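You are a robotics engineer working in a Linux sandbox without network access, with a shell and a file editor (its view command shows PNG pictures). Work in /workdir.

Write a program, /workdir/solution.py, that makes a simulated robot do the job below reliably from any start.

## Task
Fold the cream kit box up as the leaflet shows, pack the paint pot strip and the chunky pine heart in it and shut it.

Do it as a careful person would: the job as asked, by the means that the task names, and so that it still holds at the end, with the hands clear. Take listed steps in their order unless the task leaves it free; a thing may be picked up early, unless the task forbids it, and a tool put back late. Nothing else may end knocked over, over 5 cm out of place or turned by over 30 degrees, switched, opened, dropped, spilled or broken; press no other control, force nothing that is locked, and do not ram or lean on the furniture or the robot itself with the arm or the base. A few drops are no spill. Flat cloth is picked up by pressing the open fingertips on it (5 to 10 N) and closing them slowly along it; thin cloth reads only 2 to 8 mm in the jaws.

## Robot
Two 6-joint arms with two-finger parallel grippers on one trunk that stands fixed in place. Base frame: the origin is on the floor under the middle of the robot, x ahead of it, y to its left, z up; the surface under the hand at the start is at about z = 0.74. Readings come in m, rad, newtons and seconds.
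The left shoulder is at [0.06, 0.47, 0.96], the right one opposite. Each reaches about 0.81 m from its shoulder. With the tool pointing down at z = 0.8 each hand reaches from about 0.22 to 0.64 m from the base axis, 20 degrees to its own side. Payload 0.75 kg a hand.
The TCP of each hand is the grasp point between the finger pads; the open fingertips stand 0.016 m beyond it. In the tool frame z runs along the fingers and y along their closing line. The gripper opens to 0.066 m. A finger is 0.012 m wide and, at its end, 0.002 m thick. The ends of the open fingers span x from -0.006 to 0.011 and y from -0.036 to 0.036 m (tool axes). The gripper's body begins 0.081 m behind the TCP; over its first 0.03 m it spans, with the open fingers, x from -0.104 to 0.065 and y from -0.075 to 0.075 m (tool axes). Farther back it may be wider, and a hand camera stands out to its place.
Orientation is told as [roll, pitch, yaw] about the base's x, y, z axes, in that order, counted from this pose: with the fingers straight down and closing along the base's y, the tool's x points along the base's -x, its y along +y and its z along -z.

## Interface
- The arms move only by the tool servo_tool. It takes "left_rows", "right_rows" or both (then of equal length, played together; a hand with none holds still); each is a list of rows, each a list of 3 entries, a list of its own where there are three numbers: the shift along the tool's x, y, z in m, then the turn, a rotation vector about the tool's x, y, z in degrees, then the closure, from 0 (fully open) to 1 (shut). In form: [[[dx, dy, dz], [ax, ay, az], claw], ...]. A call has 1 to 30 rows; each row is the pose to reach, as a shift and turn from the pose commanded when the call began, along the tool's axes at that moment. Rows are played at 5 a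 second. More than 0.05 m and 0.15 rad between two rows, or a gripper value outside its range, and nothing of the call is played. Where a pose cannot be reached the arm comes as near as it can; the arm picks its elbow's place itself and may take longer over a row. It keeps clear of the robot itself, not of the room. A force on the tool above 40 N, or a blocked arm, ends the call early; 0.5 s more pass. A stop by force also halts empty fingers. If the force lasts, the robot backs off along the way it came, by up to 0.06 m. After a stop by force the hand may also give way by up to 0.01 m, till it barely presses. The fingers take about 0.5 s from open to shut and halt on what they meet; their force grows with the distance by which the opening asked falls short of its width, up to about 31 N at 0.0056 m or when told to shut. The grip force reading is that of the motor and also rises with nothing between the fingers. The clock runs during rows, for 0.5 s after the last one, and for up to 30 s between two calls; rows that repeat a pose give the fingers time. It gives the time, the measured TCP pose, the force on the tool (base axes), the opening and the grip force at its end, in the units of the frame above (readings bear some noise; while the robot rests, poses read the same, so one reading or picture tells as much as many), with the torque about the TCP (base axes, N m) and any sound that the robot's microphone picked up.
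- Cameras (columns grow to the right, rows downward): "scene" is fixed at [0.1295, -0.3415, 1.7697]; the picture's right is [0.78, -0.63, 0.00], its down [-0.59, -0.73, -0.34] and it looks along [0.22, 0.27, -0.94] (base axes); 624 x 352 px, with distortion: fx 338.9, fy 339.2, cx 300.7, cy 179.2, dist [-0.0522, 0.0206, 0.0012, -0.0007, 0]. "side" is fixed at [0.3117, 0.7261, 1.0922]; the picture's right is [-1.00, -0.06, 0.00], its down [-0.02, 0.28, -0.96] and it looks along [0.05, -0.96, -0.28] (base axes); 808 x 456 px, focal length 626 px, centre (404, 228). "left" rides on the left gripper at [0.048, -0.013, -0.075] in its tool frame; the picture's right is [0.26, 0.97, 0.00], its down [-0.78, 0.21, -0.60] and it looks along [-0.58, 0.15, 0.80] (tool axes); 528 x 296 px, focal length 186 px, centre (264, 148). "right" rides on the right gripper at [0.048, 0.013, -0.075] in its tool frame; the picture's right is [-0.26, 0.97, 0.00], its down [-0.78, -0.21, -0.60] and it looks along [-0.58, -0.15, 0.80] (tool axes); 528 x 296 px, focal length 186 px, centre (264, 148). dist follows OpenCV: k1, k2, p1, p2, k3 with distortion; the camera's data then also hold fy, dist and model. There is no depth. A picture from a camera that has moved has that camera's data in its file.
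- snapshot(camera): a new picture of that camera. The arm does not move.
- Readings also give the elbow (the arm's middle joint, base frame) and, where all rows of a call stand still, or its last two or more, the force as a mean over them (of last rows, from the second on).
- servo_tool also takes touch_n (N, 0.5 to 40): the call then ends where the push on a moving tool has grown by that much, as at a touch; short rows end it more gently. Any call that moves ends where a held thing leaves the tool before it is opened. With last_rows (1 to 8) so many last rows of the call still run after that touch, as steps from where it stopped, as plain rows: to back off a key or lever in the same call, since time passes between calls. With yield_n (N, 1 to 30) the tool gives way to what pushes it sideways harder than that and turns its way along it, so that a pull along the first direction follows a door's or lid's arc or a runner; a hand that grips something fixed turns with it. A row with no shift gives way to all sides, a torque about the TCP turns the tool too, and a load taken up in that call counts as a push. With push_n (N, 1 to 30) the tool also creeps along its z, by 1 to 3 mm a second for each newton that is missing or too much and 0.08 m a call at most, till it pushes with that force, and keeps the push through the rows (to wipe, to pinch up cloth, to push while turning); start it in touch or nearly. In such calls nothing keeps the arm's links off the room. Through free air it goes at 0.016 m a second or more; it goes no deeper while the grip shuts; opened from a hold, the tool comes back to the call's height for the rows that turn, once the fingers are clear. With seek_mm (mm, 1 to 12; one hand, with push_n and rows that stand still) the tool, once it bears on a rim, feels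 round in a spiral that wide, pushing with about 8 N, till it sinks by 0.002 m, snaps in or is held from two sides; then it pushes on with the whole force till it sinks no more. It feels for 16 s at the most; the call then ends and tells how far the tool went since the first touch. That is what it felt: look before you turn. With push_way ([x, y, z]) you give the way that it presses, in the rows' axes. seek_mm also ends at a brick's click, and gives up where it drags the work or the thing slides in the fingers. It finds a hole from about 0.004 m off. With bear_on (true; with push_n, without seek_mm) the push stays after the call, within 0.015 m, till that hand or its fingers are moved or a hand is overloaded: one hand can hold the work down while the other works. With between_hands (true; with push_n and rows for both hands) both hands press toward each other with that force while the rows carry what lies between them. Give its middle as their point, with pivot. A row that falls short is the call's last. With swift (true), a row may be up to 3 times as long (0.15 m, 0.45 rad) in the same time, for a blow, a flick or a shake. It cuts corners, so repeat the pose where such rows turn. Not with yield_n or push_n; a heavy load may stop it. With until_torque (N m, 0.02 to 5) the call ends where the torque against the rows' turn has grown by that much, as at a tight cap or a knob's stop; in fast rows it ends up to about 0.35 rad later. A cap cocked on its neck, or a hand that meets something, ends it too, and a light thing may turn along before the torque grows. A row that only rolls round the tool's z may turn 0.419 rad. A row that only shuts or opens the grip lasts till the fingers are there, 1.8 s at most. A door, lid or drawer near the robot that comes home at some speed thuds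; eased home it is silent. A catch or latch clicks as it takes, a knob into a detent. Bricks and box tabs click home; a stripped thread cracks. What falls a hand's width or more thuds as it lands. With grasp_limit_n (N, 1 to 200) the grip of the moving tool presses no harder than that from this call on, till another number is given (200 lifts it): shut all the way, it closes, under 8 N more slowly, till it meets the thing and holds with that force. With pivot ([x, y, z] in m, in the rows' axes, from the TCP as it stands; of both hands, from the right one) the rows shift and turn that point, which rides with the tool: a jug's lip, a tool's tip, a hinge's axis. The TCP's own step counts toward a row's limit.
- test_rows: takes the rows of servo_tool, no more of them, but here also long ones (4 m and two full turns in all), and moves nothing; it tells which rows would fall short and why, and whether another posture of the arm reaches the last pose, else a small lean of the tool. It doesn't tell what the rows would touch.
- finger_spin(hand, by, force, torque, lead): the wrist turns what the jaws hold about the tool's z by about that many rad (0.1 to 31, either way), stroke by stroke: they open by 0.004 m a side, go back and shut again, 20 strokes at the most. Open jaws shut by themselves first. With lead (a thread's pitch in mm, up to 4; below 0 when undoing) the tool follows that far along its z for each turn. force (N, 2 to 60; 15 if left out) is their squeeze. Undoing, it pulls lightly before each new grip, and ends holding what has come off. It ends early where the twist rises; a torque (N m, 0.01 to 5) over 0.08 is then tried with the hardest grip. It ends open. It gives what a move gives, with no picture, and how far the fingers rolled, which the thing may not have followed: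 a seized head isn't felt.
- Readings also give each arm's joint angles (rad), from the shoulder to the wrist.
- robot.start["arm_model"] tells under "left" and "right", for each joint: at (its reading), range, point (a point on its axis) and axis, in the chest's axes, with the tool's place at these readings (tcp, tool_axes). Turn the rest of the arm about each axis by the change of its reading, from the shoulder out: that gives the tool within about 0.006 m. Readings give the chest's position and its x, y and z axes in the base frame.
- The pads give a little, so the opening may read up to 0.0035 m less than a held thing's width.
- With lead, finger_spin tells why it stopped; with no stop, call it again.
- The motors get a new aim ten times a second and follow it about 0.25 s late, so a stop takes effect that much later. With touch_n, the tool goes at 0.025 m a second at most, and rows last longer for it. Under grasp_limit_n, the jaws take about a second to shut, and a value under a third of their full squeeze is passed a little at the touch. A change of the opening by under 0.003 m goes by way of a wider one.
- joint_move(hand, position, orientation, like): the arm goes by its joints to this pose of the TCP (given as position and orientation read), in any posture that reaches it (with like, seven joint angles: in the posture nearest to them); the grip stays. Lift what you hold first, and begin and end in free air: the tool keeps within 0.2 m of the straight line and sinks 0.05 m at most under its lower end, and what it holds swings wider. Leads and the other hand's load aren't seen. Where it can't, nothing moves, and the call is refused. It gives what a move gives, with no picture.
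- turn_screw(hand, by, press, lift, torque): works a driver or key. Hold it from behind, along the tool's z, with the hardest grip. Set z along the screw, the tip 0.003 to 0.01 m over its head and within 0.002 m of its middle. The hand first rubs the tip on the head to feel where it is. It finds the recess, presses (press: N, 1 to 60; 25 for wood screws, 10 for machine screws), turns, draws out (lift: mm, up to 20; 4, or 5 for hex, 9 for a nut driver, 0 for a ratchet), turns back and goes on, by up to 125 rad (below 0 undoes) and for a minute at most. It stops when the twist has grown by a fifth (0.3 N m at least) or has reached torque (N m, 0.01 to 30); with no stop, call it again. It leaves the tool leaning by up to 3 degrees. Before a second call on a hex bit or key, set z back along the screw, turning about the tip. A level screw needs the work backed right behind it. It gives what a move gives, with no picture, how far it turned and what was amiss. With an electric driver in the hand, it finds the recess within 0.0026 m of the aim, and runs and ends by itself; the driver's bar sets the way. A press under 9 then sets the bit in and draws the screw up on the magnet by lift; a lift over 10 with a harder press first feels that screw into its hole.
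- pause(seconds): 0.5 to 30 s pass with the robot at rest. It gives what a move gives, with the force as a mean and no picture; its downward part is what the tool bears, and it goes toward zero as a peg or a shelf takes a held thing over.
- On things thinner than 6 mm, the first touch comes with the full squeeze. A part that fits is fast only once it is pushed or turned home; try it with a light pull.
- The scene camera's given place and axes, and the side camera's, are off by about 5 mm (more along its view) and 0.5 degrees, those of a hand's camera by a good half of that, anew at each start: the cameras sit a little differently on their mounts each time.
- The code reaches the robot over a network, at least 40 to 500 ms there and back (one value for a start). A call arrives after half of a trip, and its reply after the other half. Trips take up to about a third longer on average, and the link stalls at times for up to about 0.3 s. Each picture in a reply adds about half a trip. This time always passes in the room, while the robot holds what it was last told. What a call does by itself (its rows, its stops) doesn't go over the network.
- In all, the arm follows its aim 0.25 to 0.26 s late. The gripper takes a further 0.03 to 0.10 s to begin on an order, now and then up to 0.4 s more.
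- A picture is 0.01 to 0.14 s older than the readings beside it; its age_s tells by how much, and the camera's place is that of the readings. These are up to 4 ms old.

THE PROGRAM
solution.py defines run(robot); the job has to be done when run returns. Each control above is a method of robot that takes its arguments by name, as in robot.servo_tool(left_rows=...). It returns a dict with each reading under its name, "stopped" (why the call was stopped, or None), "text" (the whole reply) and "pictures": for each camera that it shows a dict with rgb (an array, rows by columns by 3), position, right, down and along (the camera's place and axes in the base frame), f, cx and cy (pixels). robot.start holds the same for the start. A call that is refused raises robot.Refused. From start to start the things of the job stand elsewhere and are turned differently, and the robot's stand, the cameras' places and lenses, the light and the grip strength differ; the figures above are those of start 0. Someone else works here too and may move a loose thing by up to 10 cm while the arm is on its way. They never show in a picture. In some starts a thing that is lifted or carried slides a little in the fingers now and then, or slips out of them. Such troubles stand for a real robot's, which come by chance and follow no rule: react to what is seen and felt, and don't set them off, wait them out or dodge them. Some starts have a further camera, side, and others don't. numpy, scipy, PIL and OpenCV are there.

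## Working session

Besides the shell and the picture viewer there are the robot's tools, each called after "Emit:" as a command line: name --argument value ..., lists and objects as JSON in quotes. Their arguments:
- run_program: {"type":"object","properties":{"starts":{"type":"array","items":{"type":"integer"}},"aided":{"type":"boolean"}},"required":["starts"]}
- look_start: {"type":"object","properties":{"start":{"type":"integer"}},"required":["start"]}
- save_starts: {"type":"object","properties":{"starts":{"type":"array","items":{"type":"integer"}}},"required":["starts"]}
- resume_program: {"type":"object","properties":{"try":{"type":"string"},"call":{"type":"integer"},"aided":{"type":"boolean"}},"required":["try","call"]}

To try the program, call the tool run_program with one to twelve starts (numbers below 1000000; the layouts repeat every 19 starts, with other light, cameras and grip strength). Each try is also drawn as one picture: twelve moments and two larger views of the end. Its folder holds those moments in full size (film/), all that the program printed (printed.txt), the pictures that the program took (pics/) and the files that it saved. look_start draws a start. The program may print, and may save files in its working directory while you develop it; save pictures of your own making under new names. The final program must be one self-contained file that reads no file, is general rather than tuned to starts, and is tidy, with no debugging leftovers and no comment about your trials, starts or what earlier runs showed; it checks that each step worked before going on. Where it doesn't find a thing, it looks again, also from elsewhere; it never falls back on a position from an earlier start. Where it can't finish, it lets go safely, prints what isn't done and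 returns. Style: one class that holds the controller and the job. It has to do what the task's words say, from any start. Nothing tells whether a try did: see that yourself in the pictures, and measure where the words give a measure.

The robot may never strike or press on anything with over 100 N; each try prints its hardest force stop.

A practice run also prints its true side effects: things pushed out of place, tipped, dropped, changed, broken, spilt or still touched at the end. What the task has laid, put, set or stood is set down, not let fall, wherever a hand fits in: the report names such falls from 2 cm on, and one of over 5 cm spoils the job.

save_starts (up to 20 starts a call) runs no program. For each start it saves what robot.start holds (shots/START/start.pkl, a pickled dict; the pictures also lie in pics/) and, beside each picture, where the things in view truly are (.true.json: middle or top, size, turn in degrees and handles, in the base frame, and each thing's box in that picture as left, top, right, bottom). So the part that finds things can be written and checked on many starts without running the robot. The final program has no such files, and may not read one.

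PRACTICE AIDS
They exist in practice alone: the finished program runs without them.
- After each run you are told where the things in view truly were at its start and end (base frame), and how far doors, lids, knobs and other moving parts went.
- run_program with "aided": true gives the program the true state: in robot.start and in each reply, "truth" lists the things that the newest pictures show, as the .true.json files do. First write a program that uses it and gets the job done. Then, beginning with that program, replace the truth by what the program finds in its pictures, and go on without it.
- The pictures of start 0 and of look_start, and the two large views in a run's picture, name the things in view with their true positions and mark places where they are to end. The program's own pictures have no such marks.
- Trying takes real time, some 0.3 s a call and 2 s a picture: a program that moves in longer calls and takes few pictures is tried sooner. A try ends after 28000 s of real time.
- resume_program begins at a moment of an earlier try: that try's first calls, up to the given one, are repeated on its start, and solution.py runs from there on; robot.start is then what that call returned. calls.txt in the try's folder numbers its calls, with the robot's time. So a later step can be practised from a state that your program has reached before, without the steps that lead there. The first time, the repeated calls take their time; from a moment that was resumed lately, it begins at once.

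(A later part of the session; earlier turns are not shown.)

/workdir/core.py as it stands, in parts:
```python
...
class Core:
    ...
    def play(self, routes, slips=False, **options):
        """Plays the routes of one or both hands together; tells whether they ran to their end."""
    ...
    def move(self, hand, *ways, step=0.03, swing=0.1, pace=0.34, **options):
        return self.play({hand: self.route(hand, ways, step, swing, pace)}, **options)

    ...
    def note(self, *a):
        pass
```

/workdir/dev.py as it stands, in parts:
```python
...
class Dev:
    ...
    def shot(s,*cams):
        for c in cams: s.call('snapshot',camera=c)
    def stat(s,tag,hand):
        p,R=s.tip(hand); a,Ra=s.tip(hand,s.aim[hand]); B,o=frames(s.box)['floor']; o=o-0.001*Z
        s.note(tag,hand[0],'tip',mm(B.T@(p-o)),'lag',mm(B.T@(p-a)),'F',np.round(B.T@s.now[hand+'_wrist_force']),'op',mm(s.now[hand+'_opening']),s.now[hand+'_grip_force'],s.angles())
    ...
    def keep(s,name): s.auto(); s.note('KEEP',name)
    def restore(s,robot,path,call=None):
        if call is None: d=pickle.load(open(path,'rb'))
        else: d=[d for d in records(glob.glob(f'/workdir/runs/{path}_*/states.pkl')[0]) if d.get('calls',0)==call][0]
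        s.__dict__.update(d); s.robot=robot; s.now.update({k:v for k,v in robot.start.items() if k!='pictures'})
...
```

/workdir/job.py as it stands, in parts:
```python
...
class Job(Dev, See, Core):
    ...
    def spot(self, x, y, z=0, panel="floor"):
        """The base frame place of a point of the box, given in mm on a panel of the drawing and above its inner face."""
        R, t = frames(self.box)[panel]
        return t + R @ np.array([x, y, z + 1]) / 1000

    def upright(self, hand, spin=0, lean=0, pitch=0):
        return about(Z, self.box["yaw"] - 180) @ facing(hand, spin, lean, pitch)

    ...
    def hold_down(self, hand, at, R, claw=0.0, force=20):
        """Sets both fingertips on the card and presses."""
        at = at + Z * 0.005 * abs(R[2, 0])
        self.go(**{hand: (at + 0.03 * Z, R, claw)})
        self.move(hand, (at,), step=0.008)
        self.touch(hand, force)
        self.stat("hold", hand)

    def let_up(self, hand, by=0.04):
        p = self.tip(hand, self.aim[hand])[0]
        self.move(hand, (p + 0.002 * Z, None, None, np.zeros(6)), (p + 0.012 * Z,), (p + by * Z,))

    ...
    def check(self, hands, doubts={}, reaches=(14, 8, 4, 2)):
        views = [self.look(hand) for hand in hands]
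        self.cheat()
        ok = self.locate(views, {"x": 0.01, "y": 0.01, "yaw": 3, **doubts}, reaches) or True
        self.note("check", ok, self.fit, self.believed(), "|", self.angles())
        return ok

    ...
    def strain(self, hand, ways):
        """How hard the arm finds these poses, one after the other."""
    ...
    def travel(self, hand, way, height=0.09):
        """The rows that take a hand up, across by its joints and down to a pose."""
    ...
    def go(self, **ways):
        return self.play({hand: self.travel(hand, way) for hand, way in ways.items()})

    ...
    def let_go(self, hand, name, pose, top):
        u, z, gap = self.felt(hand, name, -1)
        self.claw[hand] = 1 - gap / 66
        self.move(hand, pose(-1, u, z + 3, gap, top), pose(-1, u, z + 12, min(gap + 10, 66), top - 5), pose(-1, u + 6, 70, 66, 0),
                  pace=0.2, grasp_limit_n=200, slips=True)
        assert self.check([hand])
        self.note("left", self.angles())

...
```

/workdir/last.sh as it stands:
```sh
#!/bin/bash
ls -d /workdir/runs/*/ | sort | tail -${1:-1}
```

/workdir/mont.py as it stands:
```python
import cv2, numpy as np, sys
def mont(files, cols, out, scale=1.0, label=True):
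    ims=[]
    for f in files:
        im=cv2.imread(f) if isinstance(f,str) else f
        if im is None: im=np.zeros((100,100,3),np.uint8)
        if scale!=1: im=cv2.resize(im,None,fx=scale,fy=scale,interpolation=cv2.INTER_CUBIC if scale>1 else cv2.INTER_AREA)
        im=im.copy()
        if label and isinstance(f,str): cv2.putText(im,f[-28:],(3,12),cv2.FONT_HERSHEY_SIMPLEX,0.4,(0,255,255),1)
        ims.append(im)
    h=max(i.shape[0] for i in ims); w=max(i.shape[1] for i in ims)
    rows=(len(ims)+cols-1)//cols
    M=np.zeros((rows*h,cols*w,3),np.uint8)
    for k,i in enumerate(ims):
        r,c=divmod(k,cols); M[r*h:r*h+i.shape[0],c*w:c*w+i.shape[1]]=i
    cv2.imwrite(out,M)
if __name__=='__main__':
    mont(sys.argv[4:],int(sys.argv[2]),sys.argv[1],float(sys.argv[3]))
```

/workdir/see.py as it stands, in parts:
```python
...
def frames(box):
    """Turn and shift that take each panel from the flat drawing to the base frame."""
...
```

```bash
cd /workdir; cat see.py dev.py solution.py show.sh
```

```text
import cv2
from core import *

X, Y, Z = np.eye(3)
TABLE = 0.74
CARD = 0.002
# The blank in mm (x to the box's right, y toward its lid): parent panel, a point of the crease, the way
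# from the crease into the panel, and the outline from one end of the crease to the other.
MIDDLE = {
    "floor": (None, (0, 0), (0, 1), [(76.2, -80.6), (76.2, 80.6)]),
    "front": ("floor", (0, -80.6), (0, -1), [(76, -80.6), (76, -133)]),
    "ridge": ("front", (0, -133), (0, -1), [(76, -133), (73, -138.9)]),
    "inner": ("ridge", (0, -138.9), (0, -1), [(73.2, -138.9), (70.7, -191), (61, -191), (61, -193), (25, -193), (25, -191)]),
    "back": ("floor", (0, 80.6), (0, 1), [(76, 80.6), (76, 133.1)]),
    "lid": ("back", (0, 133.1), (0, 1), [(76, 133.1), (72, 138), (72, 279), (72, 286.2)]),
    "flap": ("lid", (0, 286.2), (0, 1), [(67.5, 286.2), (56.5, 330)])}
PAIRED = {
    "side": ("floor", (76.2, 0), (1, 0), [(76.2, -77.4), (129, -77.4), (129, 77.4), (76.2, 77.4)]),
    "front ear": ("side", (103, -77.7), (0, -1), [(78, -77.7), (78, -136.1), (117.8, -136.1), (127.5, -116.6), (127.5, -77.7)]),
    "back ear": ("side", (103, 77.7), (0, 1), [(78, 77.7), (78, 136.1), (117.8, 136.1), (127.5, 116.6), (127.5, 77.7)]),
    "wing": ("lid", (72, 210), (1, 0), [(72, 138), (84, 141), (100, 156), (110.6, 173), (117.3, 189), (117.3, 262.3), (72, 279.4)])}
# One open finger's outline in the tool frame: up the ridge, across the end and down the pad's edge.
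FINGER = np.array([[12.27, 42.02, -4], [8.38, 32.78, 16], [-1.63, 32.64, 16], [-8.19, 34.28, -4]]) / 1000
# How far each reading may be off: six joints, the arm's stand, and the shift and turn of the camera on its mount.
DOUBT = np.r_[np.radians([1, 1, 1, 2, 3, 5]), [0.004] * 3, [0.003] * 3, [0.005] * 3]


def panels():
    """Every panel of the blank, in metres, with points along its cut edges and their outward normals."""
    found = {}
    for name, (parent, at, way, half) in MIDDLE.items():
        found[name] = parent, at, way, half + [(-x, y) for x, y in half[::-1]], 1
    for name, (parent, at, way, outline) in PAIRED.items():
        for hand, sign in (("right", 1), ("left", -1)):
            found[f"{hand} {name}"] = (parent if parent in MIDDLE else f"{hand} {parent}"), at, way, outline, sign
    for name, (parent, at, way, outline, sign) in found.items():
        outline = np.array(outline) * [sign, 1] / 1000
        spin = np.sign(cv2.contourArea(np.float32(outline * 1000), True))
        points, normals = [], []
        for a, b in zip(outline, np.roll(outline, -1, 0)):
            length = np.linalg.norm(b - a)
            for t in np.arange(0.003, length - 0.0025, 0.004):
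                points.append([*(a + (b - a) * t / length), 0])
                normals.append([spin * (b - a)[1] / length, -spin * (b - a)[0] / length, 0])
        found[name] = dict(parent=parent, at=np.array([sign * at[0], at[1], 0]) / 1000, way=np.array([sign * way[0], way[1], 0.0]),
                           outline=outline, points=np.array(points), normals=np.array(normals))
    return found


PANELS = panels()


def inside(outline, points):
    a, b = outline[None], np.roll(outline, -1, 0)[None]
    x, y = points[:, :1], points[:, 1:2]
    crossing = a[..., 0] + (y - a[..., 1]) * (b[..., 0] - a[..., 0]) / (b[..., 1] - a[..., 1] + 1e-12)
    return (((a[..., 1] > y) != (b[..., 1] > y)) & (x < crossing)).sum(1) % 2 == 1


def frames(box):
    """Turn and shift that take each panel from the flat drawing to the base frame."""
    placed = {"floor": (about(Z, box["yaw"]), np.array([box["x"], box["y"], TABLE + CARD / 2]))}
    for name, panel in PANELS.items():
        if panel["parent"]:
            R, t = placed[panel["parent"]]
            fold = about(np.cross(panel["way"], Z), box.get(name, 0))
            placed[name] = R @ fold, t + R @ (panel["at"] - fold @ panel["at"])
    return placed


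class View:
    """A picture together with the place of its camera."""

    def __init__(self, picture):
        self.lens = picture
        self.rgb = picture["rgb"]
        self.log = np.log(self.rgb.astype(np.float32) + 8)
        self.at = np.array(picture["position"])
        self.axes = Rotation.from_matrix(np.array([picture["right"], picture["down"], picture["along"]]).T).as_matrix()

    def project(self, points, nudge=np.zeros(6)):
        seen = (points - self.at - nudge[:3]) @ turn(nudge[3:]) @ self.axes
        depth = np.where(seen[..., 2] > 0.01, seen[..., 2], 1e-4)
        x, y = np.clip(seen[..., 0] / depth, -2.5, 2.5), np.clip(seen[..., 1] / depth, -2.5, 2.5)
        k1, k2, p1, p2, k3 = self.lens.get("dist", np.zeros(5))
        r = x * x + y * y
        swell = 1 + r * (k1 + r * (k2 + r * k3))
        x, y = x * swell + 2 * p1 * x * y + p2 * (r + 2 * x * x), y * swell + p1 * (r + 2 * y * y) + 2 * p2 * x * y
        return np.stack([self.lens["cx"] + self.lens["f"] * x, self.lens["cy"] + self.lens.get("fy", self.lens["f"]) * y], -1) - 0.5

    def sample(self, pixels):
        """Logarithm of the colour at these pixels; black beyond the picture."""
        pixels = np.float32(pixels)
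        return cv2.remap(self.log, pixels[..., 0], pixels[..., 1], cv2.INTER_LINEAR, borderValue=(2, 2, 2))

    def nudge(self, by):
        self.at, self.axes = self.at + by[:3], turn(by[3:]) @ self.axes


class See:
    def match_blank(self, view, near=None):
        """Lays the flat drawing over the table as the view shows it; gives the best place and its score."""
        cell = 0.004
        xs, ys = np.arange(-0.1, 1.0, cell), np.arange(-0.9, 0.7, cell)
        colour = view.sample(view.project(np.stack(np.broadcast_arrays(xs, ys[:, None], TABLE), -1)))
        pale, lit = colour[..., 2] - colour[..., 0], colour.mean(-1) > np.log(80)
        work = np.outer(abs(ys + 0.1) < 0.5, abs(xs - 0.4) < 0.2)
        if (lit & work).sum() < 500:
            return None, 0
        wood = np.percentile(pale[lit & work], 20)
        card = np.float32(np.where(lit, np.clip((pale - wood - 0.17) / 0.1, -1, 1), 0))
        best = None, 0
        for yaw in np.arange(0, 360, 3.0) if near is None else near["yaw"] + np.arange(-10, 11, 2.0):
            shape = np.zeros((185, 185), np.uint8)
            for panel in PANELS.values():
                cv2.fillPoly(shape, [np.int32(16 * (92 + panel["outline"] @ about(Z, yaw)[:2, :2].T / cell))], 1, shift=4)
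            shape = cv2.morphologyEx(shape, cv2.MORPH_CLOSE, np.ones((3, 3)))
            rim = np.float32(shape) - cv2.blur(np.float32(shape), (9, 9))
            score = cv2.filter2D(card, -1, rim / abs(rim).sum(), borderType=cv2.BORDER_CONSTANT)
            score *= work if near is None else np.hypot(xs - near["x"], ys[:, None] - near["y"]) < 0.07
            row, column = np.unravel_index(score.argmax(), score.shape)
            if score.max() > best[1]:
                best = dict(x=xs[column], y=ys[row], yaw=yaw), score.max()
        return best

    def rim_points(self, view, box):
        """Points on the box's edges that the view can see: panel, place on it, outward normal, and whether card lies behind."""
        placed = frames(box)
        names = np.concatenate([[name] * len(panel["points"]) for name, panel in PANELS.items()])
        normals = np.vstack([panel["normals"] for panel in PANELS.values()])
        points = np.vstack([panel["points"] + Z * CARD / 2 * np.sign((view.at - placed[name][1]) @ placed[name][0][:, 2])
                            for name, panel in PANELS.items()])
        on, off = self.placed(placed, names, points - 0.001 * normals), self.placed(placed, names, points + 0.004 * normals)
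        hidden, backed = np.zeros((2, len(points)), bool)
        for name, (R, t) in placed.items():
            eye = (view.at - t) @ R
            for where, found, limit in ((on, hidden, 0.975), (off, backed, 50)):
                ray = (where - view.at) @ R
                part = -eye[2] / (ray[:, 2] + 1e-12)
                found |= (names != name) & (part > 0) & (part < limit) & inside(PANELS[name]["outline"], eye + part[:, None] * ray)
        return names[~hidden], points[~hidden], normals[~hidden], backed[~hidden]

    def placed(self, placed, names, points):
        out = np.empty_like(points)
        for name, (R, t) in placed.items():
            out[names == name] = points[names == name] @ R.T + t
        return out

    def find_edges(self, view, box, reach):
        """Looks across each edge, up to reach pixels from where it is expected, for the step from card to wood."""
        names, points, normals, backed = self.rim_points(view, box)
        placed = frames(box)
        at, ahead, out = [view.project(self.placed(placed, names, points + 0.001 * way)) for way in (0, np.cross(Z, normals), normals)]
        along = (ahead - at) / (np.linalg.norm(ahead - at, axis=1, keepdims=True) + 1e-9)
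        across = along[:, ::-1] * [-1, 1]
        across *= np.sign(((out - at) * across).sum(1, keepdims=True))
        steps = np.arange(-reach - 3, reach + 3.01, 0.5)
        line = np.mean([view.sample(at[:, None] + steps[:, None] * across[:, None] + k * along[:, None]) for k in (-1.2, 0, 1.2)], 0)
        sums = np.cumsum(np.pad(line, ((0, 0), (1, 0), (0, 0))), 1)
        drop = (2 * sums[:, 4:-4] - sums[:, :-8] - sums[:, 8:]) / 4
        steps = steps[3:-4] + 0.25
        dark = cv2.blur(np.float32(line.mean(-1) < np.log(70)), (15, 1))[:, 3:-4] > 0.25
        strength = np.where(dark, 0, drop[..., 2] - drop[..., 0])
        best = np.clip(strength.argmax(1), 1, len(steps) - 2)
        a, b, c = [strength[np.arange(len(at)), best + k] for k in (-1, 0, 1)]
        offset = steps[best] + 0.25 * np.clip((a - c) / np.minimum(a - 2 * b + c, -1e-6), -2, 2)
        good = (b > 0.07) & ~backed & (abs(offset) < reach)
        self.expected = (~backed & ~dark[:, len(steps) // 2]).sum()
        return names[good], points[good], (at + offset[:, None] * across)[good], across[good]

    def place_camera(self, view, box, reaches=(12, 8, 5, 3, 2)):
        """Moves the view's camera till the box's edges fit; gives the weight of the fit, or None if it is poor."""
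        for reach in reaches:
            names, points, pixels, across = self.find_edges(view, box, reach)
            if len(points) < 30:
                return None
            points = self.placed(frames(box), names, points)
            for _ in range(4):
                misses = [((view.project(points, by) - pixels) * across).sum(1) for by in np.vstack([np.zeros(6), 1e-5 * np.eye(6)])]
                miss, slopes = misses[0], (np.array(misses[1:]) - misses[0]).T / 1e-5
                weighted = slopes / (1 + (miss / max(0.4, reach / 5)) ** 2)[:, None]
                view.nudge(-np.linalg.solve(weighted.T @ slopes + reach * np.diag([3e3] * 3 + [1e2] * 3), weighted.T @ miss))
        self.fit = len(points), self.expected, np.median(abs(miss))
        return weighted.T @ slopes if (abs(miss) < 1).sum() > 0.6 * self.expected else None

    def camera(self, hand, q, error):
        p, R = self.chain(hand, q + error[:6])[:2]
        at, axes = self.mount[hand]
        return p + error[6:9] + R @ (at + error[9:12]), R @ turn(error[12:]) @ axes

    def look(self, hand, picture=None):
        view = View(picture or self.call("snapshot", camera=hand)["pictures"][hand])
        p, R = self.reading(hand)
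        self.mount.setdefault(hand, (R.T @ (view.at - p), R.T @ view.axes))
        view.q = self.joints(hand)
        view.at, view.axes = self.camera(hand, view.q, self.error[hand])
        return view

    def find_fingers(self, hand, view):
        """Tells how the camera sits on its mount from where the open fingers show: shift and turn, and their weight."""
        view = View(view.lens)
        view.at, view.axes = self.mount[hand]
        grey, by = view.rgb.astype(np.float32).mean(2), np.zeros(6)
        ends = np.array([finger[k:k + 2] for finger in (FINGER, FINGER[::-1] * [1, -1, 1]) for k in range(3)])
        points = (ends[:, :1] + np.linspace(0.15, 0.85, 10)[:, None] * (ends[:, 1:] - ends[:, :1])).reshape(-1, 3)
        prior = np.diag(1 / DOUBT[9:] ** 2)
        for reach in (16, 10, 6, 3, 2, 2):
            along = np.repeat(view.project(ends[:, 1], by) - view.project(ends[:, 0], by), 10, 0)
            across = along[:, ::-1] * [-1, 1] / np.linalg.norm(along, axis=1, keepdims=True)
            at, steps = view.project(points, by), np.arange(-reach - 2, reach + 2.01, 0.25)
            across *= np.sign(across[15] @ (at[15] - at[5] / 2 - at[25] / 2))
            line = np.float32(at[:, None] + steps[:, None] * across[:, None])
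            line = cv2.remap(grey, line[..., 0], line[..., 1], cv2.INTER_LINEAR)
            rise = np.maximum(line[:, 4:] - line[:, :-4], 0) * (line[:, :-4] < 90)
            rise *= abs(np.arange(rise.shape[1]) - rise.argmax(1)[:, None]) <= 6
            pixels = at + across * (rise @ steps[2:-2] / (rise.sum(1) + 1e-9))[:, None]
            for _ in range(3):
                misses = [((view.project(points, by + d) - pixels) * across).sum(1) for d in np.vstack([np.zeros(6), 1e-5 * np.eye(6)])]
                miss, slopes = misses[0], (np.array(misses[1:]) - misses[0]).T / 1e-5
                weighted = slopes * ((rise.max(1) > 15) / (0.4 + (miss / max(0.8, reach / 3)) ** 2))[:, None]
                by = by - np.linalg.solve(weighted.T @ slopes + prior, weighted.T @ miss + prior @ by)
        self.fit = np.median(abs(miss))
        return by, weighted.T @ slopes + prior

    def sight(self, hand, view):
        """Finds the flat blank in a hand's view, and keeps where that puts the camera as seen from the blank."""
        seen, score = self.match_blank(view, self.box)
        if score < 0.08:
            return False
        R = about(Z, self.box["yaw"] - seen["yaw"])
        view.at, view.axes = R @ (view.at - [seen["x"], seen["y"], 0]) + [self.box["x"], self.box["y"], 0], R @ view.axes
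        weight = self.place_camera(view, self.box)
        if weight is None:
            return False
        R, t = frames(self.box)["floor"]
        spread = np.linalg.inv(weight + np.eye(6)) + np.diag([0.0003] * 3 + [0.001] * 3) ** 2
        self.sights.append((hand, view.q, R.T @ (view.at - t), R.T @ view.axes, np.linalg.cholesky(np.linalg.inv(spread)).T))
        return True

    def calibrate(self):
        """Fits the errors of both arms, and the blank's place, to all sights of the blank and of the fingers."""
        def misses(guess):
            error = dict(zip(HANDS, guess[:30].reshape(2, 15) * DOUBT))
            R, t = about(Z, guess[32]), np.r_[guess[30:32] / 100, TABLE + CARD / 2]
            out = [guess[:30]]
            for hand, q, at, axes, weight in self.sights:
                p, facing = self.camera(hand, q, error[hand])
                out.append(weight @ np.r_[p - t - R @ at, rotvec(facing @ (R @ axes).T)])
            for hand, (by, weight) in self.fingers.items():
                out.append(np.linalg.cholesky(weight).T @ (error[hand][9:] - by))
            return np.concatenate(out)
< truncated lines 252-253 >
..."] / DOUBT, self.error["right"] / DOUBT, 100 * self.box["x"], 100 * self.box["y"], self.box["yaw"]]
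        for limit in (1e3, 1e3, 6, 3, 3):
            miss = misses(guess)
            slopes = np.array([misses(guess + by) - miss for by in 1e-4 * np.eye(len(guess))]).T / 1e-4
            weighted = slopes / (1 + (miss / limit) ** 2)[:, None]
            guess -= np.linalg.solve(weighted.T @ slopes, weighted.T @ miss)
        self.error = dict(zip(HANDS, guess[:30].reshape(2, 15) * DOUBT))
        self.box.update(x=guess[30] / 100, y=guess[31] / 100, yaw=guess[32])
        self.fit = miss, np.sqrt(np.diag(np.linalg.inv(weighted.T @ slopes)))

    def locate(self, views, doubts, reaches=(10, 6, 3, 2)):
        """Fits the named measures of the box, each doubted by so much, to the views; tells whether the edges fit."""
        keys, before = list(doubts), dict(self.box)
        scale = np.r_[list(doubts.values()), ([0.0005] * 3 + [0.002] * 3) * len(views)]
        guess = np.zeros(len(scale))
        state = lambda guess: {**before, **{key: before.get(key, 0) + by for key, by in zip(keys, guess * scale)}}
        for reach in reaches:
            edges, expected = [], 0
            for view in views:
                edges.append(self.find_edges(view, state(guess), reach))
                expected += self.expected

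            def misses(guess):
                placed, nudges = frames(state(guess)), (guess * scale)[len(keys):].reshape(-1, 6)
                return np.concatenate([((view.project(self.placed(placed, names, points), by) - pixels) * across).sum(1)
                                       for view, by, (names, points, pixels, across) in zip(views, nudges, edges)])

            if sum(len(found[0]) for found in edges) < 20:
                return False
            for _ in range(3):
                miss = misses(guess)
                slopes = np.array([misses(guess + by) - miss for by in 1e-3 * np.eye(len(guess))]).T / 1e-3
                weighted = slopes / (1 + (miss / max(0.5, reach / 4)) ** 2)[:, None]
                firmness = weighted.T @ slopes + np.eye(len(guess))
                guess -= np.linalg.solve(firmness, weighted.T @ miss + guess)
        self.doubt = dict(zip(keys, np.sqrt(np.diag(np.linalg.inv(firmness))) * scale))
        self.fit = int((abs(miss) < 1).sum()), int(expected), round(float(np.median(abs(miss))), 2)
        if (abs(miss) < 1).sum() < 0.5 * expected:
            return False
        self.box = state(guess)
        return True
import pickle, numpy as np, os, glob
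from see import *
np.set_printoptions(suppress=True,linewidth=200)
def mm(v): return np.round(np.array(v)*1000,1)
NAME={'right side':'right side','left side':'left side','right front ear':'right front ear','left front ear':'left front ear','right back ear':'right back ear','left back ear':'left back ear','front wall':'front','wall top':'ridge','inner wall':'inner','back wall':'back','lid':'lid','right lid wing':'right wing','left lid wing':'left wing','lid flap':'flap'}
def short(n): return n if ' ' not in n else n[0].upper()+n.split()[1][0]
def draw(S,view,box,name):
    im=cv2.resize(view.rgb[...,::-1],None,fx=2,fy=2,interpolation=cv2.INTER_CUBIC)
    names,pts,nr,backed=S.rim_points(view,box)
    for u,b in zip(view.project(S.placed(frames(box),names,pts)),backed):
        if abs(u).max()<2000: cv2.circle(im,(int(u[0]*2+1),int(u[1]*2+1)),1,(255,0,0) if b else (0,0,255),-1)
    cv2.imwrite(name,im)
class Dev:
    calls=0
    def note(s,*a):
        if a[0]=='short':
            if getattr(s,'shorted',-1)==s.calls: return
            s.shorted=s.calls
        with open('log.txt','a') as f: print(f"[{s.calls} {s.now.get('t'):.0f}]",*a,file=f)
    def call(s,name,**k):
        s.calls+=1; r=super().call(name,**k)
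        for key in r:
            if not key.startswith(('left_','right_','chest','left joints','right joints')) and key not in('t','text','stopped','truth','pictures','taken','stops so far'): s.note('REPLY',key[:24],str(r[key])[:90])
        if name=='snapshot':
            with open('pics.pkl','ab') as f: pickle.dump(dict(call=s.calls,cam=k['camera'],pic=r['pictures'][k['camera']],now={a:b for a,b in s.now.items() if a not in('pictures','text','arm_model')},box=dict(getattr(s,'box',{})),error=s.error),f)
        return r
    def things(s): return {t['name'].replace('cream kit box ',''):t for t in s.now.get('truth',[])}
    def true_angles(s): t=s.things(); return {v:t[k]['now'] for k,v in NAME.items() if k in t}
    def angles(s):
        b=s.things().get('cream kit box',{})
        return ' '.join(f"{short(k)}={v:.0f}" for k,v in s.true_angles().items() if abs(v)>0.6)+(f" box={b['centre'][0]*1000:.0f},{b['centre'][1]*1000:.0f},{b['yaw']%360:.0f}" if b else '')+(f" tilt={b.get('tilt')}" if b.get('tilt') else '')
    def believed(s): b=s.box; return f"{b['x']*1000:.1f},{b['y']*1000:.1f},{b['yaw']:.1f} "+' '.join(f"{short(k)}={v:.0f}" for k,v in b.items() if k in PANELS and abs(v)>0.6)
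    def cheat(s):
        s.box.update(s.true_angles()); b=s.things().get('cream kit box')
        if b:
            new=np.array([*b['centre'][:2],b['yaw']%360])
            if getattr(s,'told',None) is not None:
                for k,d in zip(('x','y','yaw'),new-s.told): s.box[k]+=d
            s.told=new
    def shot(s,*cams):
        for c in cams: s.call('snapshot',camera=c)
    def stat(s,tag,hand):
        p,R=s.tip(hand); a,Ra=s.tip(hand,s.aim[hand]); B,o=frames(s.box)['floor']; o=o-0.001*Z
        s.note(tag,hand[0],'tip',mm(B.T@(p-o)),'lag',mm(B.T@(p-a)),'F',np.round(B.T@s.now[hand+'_wrist_force']),'op',mm(s.now[hand+'_opening']),s.now[hand+'_grip_force'],s.angles())
    def dump(s):
        d={k:v for k,v in s.__dict__.items() if k!='robot' and not callable(v)}; d['now']={k:v for k,v in s.now.items() if k not in('pictures','text')}
        return d
    def auto(s):
        with open('states.pkl','ab') as f: pickle.dump(s.dump(),f)
    def play(s,*a,**k): s.auto(); return super().play(*a,**k)
    def keep(s,name): s.auto(); s.note('KEEP',name)
    def restore(s,robot,path,call=None):
        if call is None: d=pickle.load(open(path,'rb'))
        else: d=[d for d in records(glob.glob(f'/workdir/runs/{path}_*/states.pkl')[0]) if d.get('calls',0)==call][0]
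        s.__dict__.update(d); s.robot=robot; s.now.update({k:v for k,v in robot.start.items() if k!='pictures'})
def records(path):
    with open(path,'rb') as f:
        while True:
            try: yield pickle.load(f)
            except EOFError: return
import sys; sys.path.insert(0,'/workdir')
from job import *
def run(robot):
    j=Job.__new__(Job); j.restore(robot,'059',403)
    j.bend('right','flap',0,43.8,76)
    j.bend('right','left wing',15,45.3,76)
    j.bend('right','right wing',15,45.3,76)
    j.keep('creased')
#!/bin/bash
# show.sh [cam] [n] [cols] [scale]
d=$(/workdir/last.sh); sed 's/  */ /g;s/, 0.741//;s/\[ /[/g' $d/log.txt | sed "s/ | .*box=/ | /" | grep -v "check True" | cut -c1-200
[ -n "$1" ] && python3 /workdir/mont.py /workdir/v/a.png ${3:-4} ${4:-0.7} $(ls $d/pics/*.png | grep -v '/000_' | grep -E "$1" | tail -${2:-4})
exit 0
```

View /workdir/start0/pics/000_scene.png

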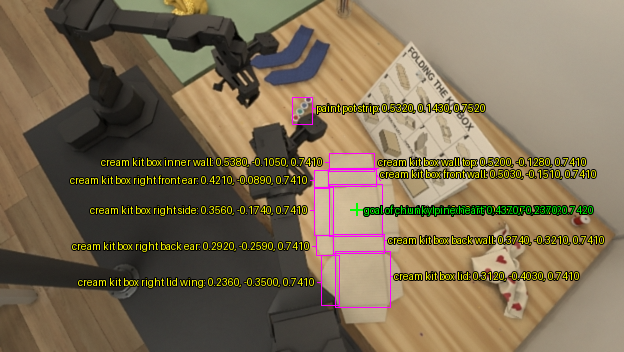

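```bash
cd /workdir
python3 - <<'E'
import re
s=open('job.py').read()
s=s.replace('''pose(-1, u + 6, 70, 66, 0),
                  pace=0.2, grasp_limit_n=200, slips=True)''','''pace=0.2, slips=True)
        self.move(hand, pose(-1, u + 6, 70, 66, 0), grasp_limit_n=200, slips=True)''')
s=s.replace('''

POSES =''','''
    def by_edge(self, name, x, y, angles, gap=0, flip=1, up=0):
        """The pose in which the fingers come along the lid from its far end and take a panel at this point."""
        B, t = frames({**self.box, **angles})[name]
        R = np.array([flip * B[:, 0], flip * B[:, 2], -B[:, 1]]).T
        return t + B @ np.array([x, y + up, 0]) / 1000, R, 1 - gap / 66

    def by_flap(self, back, lid, flap, gap=0, up=0):
        return self.by_edge("flap", 0, 316, dict(back=back, lid=lid, flap=flap), gap, 1, up)

    def lead_lid(self, *stops):
        path = [a for first, last in zip(stops, stops[1:]) for a in np.linspace(first, last, int(abs(np.subtract(last, first)).max() / 10) + 2)[1:]]
        return self.move("right", *[self.by_flap(*a) for a in path], slips=True)

    def raise_lid(self):
        p, R, claw = self.by_flap(0, 3, 32, 52)
        out = frames(self.box)["floor"][0][:, 1]
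        self.go(right=(p + 0.018 * out + 0.02 * Z, R, claw))
        self.move("right", (p + 0.018 * out,), (p,), step=0.008)
        self.shot("right"); self.stat("under", "right")
        self.move("right", self.by_flap(0, 3, 32), pace=0.15)
        self.shot("right"); self.stat("grip", "right")
        self.lead_lid((0, 3, 32), (0, 60, 10), (0, 120, -20))
        self.shot("right", "scene"); self.stat("lid", "right")
        self.lead_lid((0, 120, -20), (45, 60, -5), (88, 20, -8))
        self.shot("right", "scene"); self.stat("back", "right")
        self.lead_lid((88, 20, -8), (38, 45, 0))
        self.move("right", self.by_flap(38, 45, 0, 66), self.by_flap(38, 45, 0, 66, 50), pace=0.15, slips=True)
        self.check(["right"]); self.shot("left", "scene"); self.stat("free", "right")

    def fold_wing(self, name, rest):
        pose = lambda angle, flip, up=0, gap=0: self.by_edge(name, 109 * PANELS[name]["way"][0], 252, {name: angle}, gap, flip, up)
        first, end = self.box.get(name, 0), 14 + rest / 0.6
        turns = np.linspace(first, end, 12)
        flip = min((1, -1), key=lambda flip: self.strain("right", [pose(a, flip) for a in turns]))
        self.note("flip", flip, [round(self.strain("right", [pose(a, f) for a in turns]), 2) for f in (1, -1)])
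        self.play({"right": self.travel("right", pose(first, flip, 45, 50), 0.28)})
        self.check(["right"])
        self.move("right", pose(first, flip, 0, 50), step=0.02)
        self.move("right", pose(first, flip), pace=0.15)
        self.shot("right"); self.stat("grip", "right")
        assert self.move("right", *[pose(a, flip) for a in turns[1:]], swing=0.13)
        self.shot("right", "scene"); self.stat("wing", "right")
        self.move("right", *[pose(a, flip) for a in np.linspace(end, rest, 6)[1:]], swing=0.13)
        self.move("right", pose(rest, flip, 0, 30), pose(rest, flip, 60, 40), pace=0.15)
        self.check(["right"]); self.stat("free", "right")


POSES =''')
open('job.py','w').write(s)
E
cat > solution.py <<'E'
import sys; sys.path.insert(0,'/workdir')
from job import *
def run(robot):
    j=Job.__new__(Job); j.restore(robot,'059',403)
    j.let_up('left',0.09)
    j.hold_down('left',j.spot(0,-10),j.upright('left',90,30),0.1,15)
    j.raise_lid()
    j.keep('raised')
E
```

```text
(no output)
```

Emit:
resume_program --try "059_start10" --call 403 --aided true

```text
start 10: the program ran to its end; ended at 818 s after 21 calls; force stops 0; side effects: kit box is still touched; picture: runs/062_start10/film.png
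truly, at the start (base frame, m): cream kit box middle [0.382, -0.011, 0.741], turned -172.0 degrees; paint pot strip middle [0.355, 0.302, 0.752], turned -99.0 degrees; cream kit box inside top [0.382, -0.012, 0.742], turned -172.0 degrees; chunky pine heart middle [0.459, 0.251, 0.75], turned 147.0 degrees; cream kit box right side middle [0.28, -0.025, 0.741], turned to -0.0 degrees (shut 90.0, open 0.0); cream kit box back wall middle [0.396, -0.117, 0.741], turned to -0.0 degrees (shut 90.0, open 0.0); cream kit box right back ear middle [0.295, -0.13, 0.741], turned to 0.0 degrees (shut 90.0, open 0.0); cream kit box front wall middle [0.367, 0.095, 0.741], turned to -0.0 degrees (shut 90.0, open 0.0); cream kit box inner wall middle [0.359, 0.152, 0.741], turned to -0.0 degrees (shut 90.0, open 0.0); cream kit box right front ear middle [0.266, 0.081, 0.741], turned to -0.0 degrees (shut 90.0, open 0.0); cream kit box left side middle [0.484, 0.003, 0.741], turned to -0.0 degrees (shut 90.0, open 0.0); cream kit box wall top middle [0.363, 0.124, 0.741], turned to -0.0 degrees (shut 90.0, open 0.0); cream kit box left back ear middle [0.498, -0.102, 0.741], turned to 0.0 degrees (shut 90.0, open 0.0); cream kit box left front ear middle [0.469, 0.109, 0.741], turned to -0.0 degrees (shut 90.0, open 0.0); cream kit box lid middle [0.41, -0.218, 0.741], turned to 0.0 degrees (shut 90.0, open 0.0); blue sock middle [0.549, 0.345, 0.744], its own corners (two of the hem, then the upper outer ends) [[0.408, 0.382, 0.745], [0.541, 0.279, 0.745], [0.701, 0.352, 0.746], [0.674, 0.402, 0.747]], the middle of its top edge [0.521, 0.35, 0.741], 100% lying open
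truly, at the end (base frame, m): cream kit box middle [0.37, -0.002, 0.741], turned 178.0 degrees; paint pot strip middle [0.355, 0.302, 0.752], turned -99.0 degrees; cream kit box inside top [0.37, -0.003, 0.742], turned 178.0 degrees; chunky pine heart middle [0.459, 0.251, 0.75], turned 147.0 degrees; cream kit box inner wall middle [0.373, 0.073, 0.769], turned to 99.0 degrees (shut 90.0, open 0.0); cream kit box front wall middle [0.373, 0.079, 0.768], turned to 89.6 degrees (shut 90.0, open 0.0); cream kit box wall top middle [0.373, 0.076, 0.794], turned to 80.1 degrees (shut 90.0, open 0.0); cream kit box lid flap middle [0.365, -0.159, 0.941], turned to -0.0 degrees (shut 90.0, open 0.0); cream kit box right side middle [0.293, 0.001, 0.768], turned to 88.7 degrees (shut 90.0, open 0.0); cream kit box left side middle [0.447, -0.004, 0.768], turned to 88.6 degrees (shut 90.0, open 0.0); cream kit box right back ear middle [0.319, -0.081, 0.768], turned to 84.1 degrees (shut 90.0, open 0.0); cream kit box left back ear middle [0.416, -0.084, 0.768], turned to 84.1 degrees (shut 90.0, open 0.0); cream kit box back wall middle [0.367, -0.104, 0.756], turned to 33.4 degrees (shut 90.0, open 0.0); cream kit box lid middle [0.366, -0.14, 0.845], turned to 46.0 degrees (shut 90.0, open 0.0); cream kit box left lid wing middle [0.458, -0.144, 0.849], turned to 0.2 degrees (shut 90.0, open 0.0); cream kit box right lid wing middle [0.273, -0.138, 0.849], turned to 0.2 degrees (shut 90.0, open 0.0)
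truly, parts that move: cream kit box right side turns from 90 (shut) to 0 (open) degrees: -0 at the start, -0 to 89.4 on the way, 88.7 at the end; cream kit box back wall turns from 90 (shut) to 0 (open) degrees: -0 at the start, -0 to 75.4 on the way, 33.4 at the end; cream kit box right back ear turns from 90 (shut) to 0 (open) degrees: 0 at the start, 0 to 88.5 on the way, 84.1 at the end; cream kit box front wall turns from 90 (shut) to 0 (open) degrees: -0 at the start, -0 to 89.6 on the way, 89.6 at the end; cream kit box inner wall turns from 90 (shut) to 0 (open) degrees: -0 at the start, -0 to 99 on the way, 99 at the end; cream kit box right front ear turns from 90 (shut) to 0 (open) degrees: -0 at the start, -0 to -0 on the way, -0 at the end; cream kit box left side turns from 90 (shut) to 0 (open) degrees: -0 at the start, -0 to 89.4 on the way, 88.6 at the end; cream kit box wall top turns from 90 (shut) to 0 (open) degrees: -0 at the start, -0 to 90.5 on the way, 80.1 at the end
```

```bash
cd /workdir; ./show.sh "right|scene|left" 10 4 0.7 | head -30
```

```text
[408 792] hold l tip [-1.5 -10.3 4.8] lag [-1.5 -0.3 0.1] F [-0. 3. 20.] op 59.0 0.1 Rs=89 Ls=89 Rb=81 Lb=81 front=90 ridge=90 inner=89 flap=16 box=370,-2,178
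[411 798] under r tip [2.9 310. 23.7] lag [2.9 -0.4 -2.4] F [-2. 1. 1.] op 52.2 0.1 Rs=89 Ls=89 Rb=81 Lb=81 front=90 ridge=90 inner=89 flap=16 box=370,-2,178
[413 801] grip r tip [4.1 307.5 23.9] lag [4.1 -2.9 -2.2] F [-1. -2. 1.] op 1.3 33.0 Rs=89 Ls=89 Rb=81 Lb=81 front=90 ridge=90 inner=89 back=1 lid=2 flap=31 box=370,-2,178
[416 806] lid r tip [0.8 51. 160.8] lag [0.8 -0.3 -2.2] F [3. 5. -1.] op 1.2 33.3 Rs=89 Ls=89 Rb=81 Lb=81 front=90 ridge=90 inner=89 back=3 lid=118 flap=-20 box=370,-2,178
[416 806] short right [0.374 -0.032 0.968] 0.0088 [56. 52. 22. -5. 116. 61.]
[419 810] back r tip [0.8 39.5 222.5] lag [-4.7 1.7 -2.2] F [-4. -4. -2.] op 1.2 32.9 Rs=89 Ls=89 Rb=88 Lb=88 front=90 ridge=80 inner=99 back=75 lid=34 flap=-9 box=370,-2,178
[424 816] free r tip [1.5 148.2 263.3] lag [-0.5 -0.5 -1.2] F [-1. -1. -2.] op 66.0 0.0 Rs=89 Ls=89 Rb=84 Lb=84 front=90 ridge=80 inner=99 back=33 lid=46 box=370,-2,178
[424 816] KEEP raised
```

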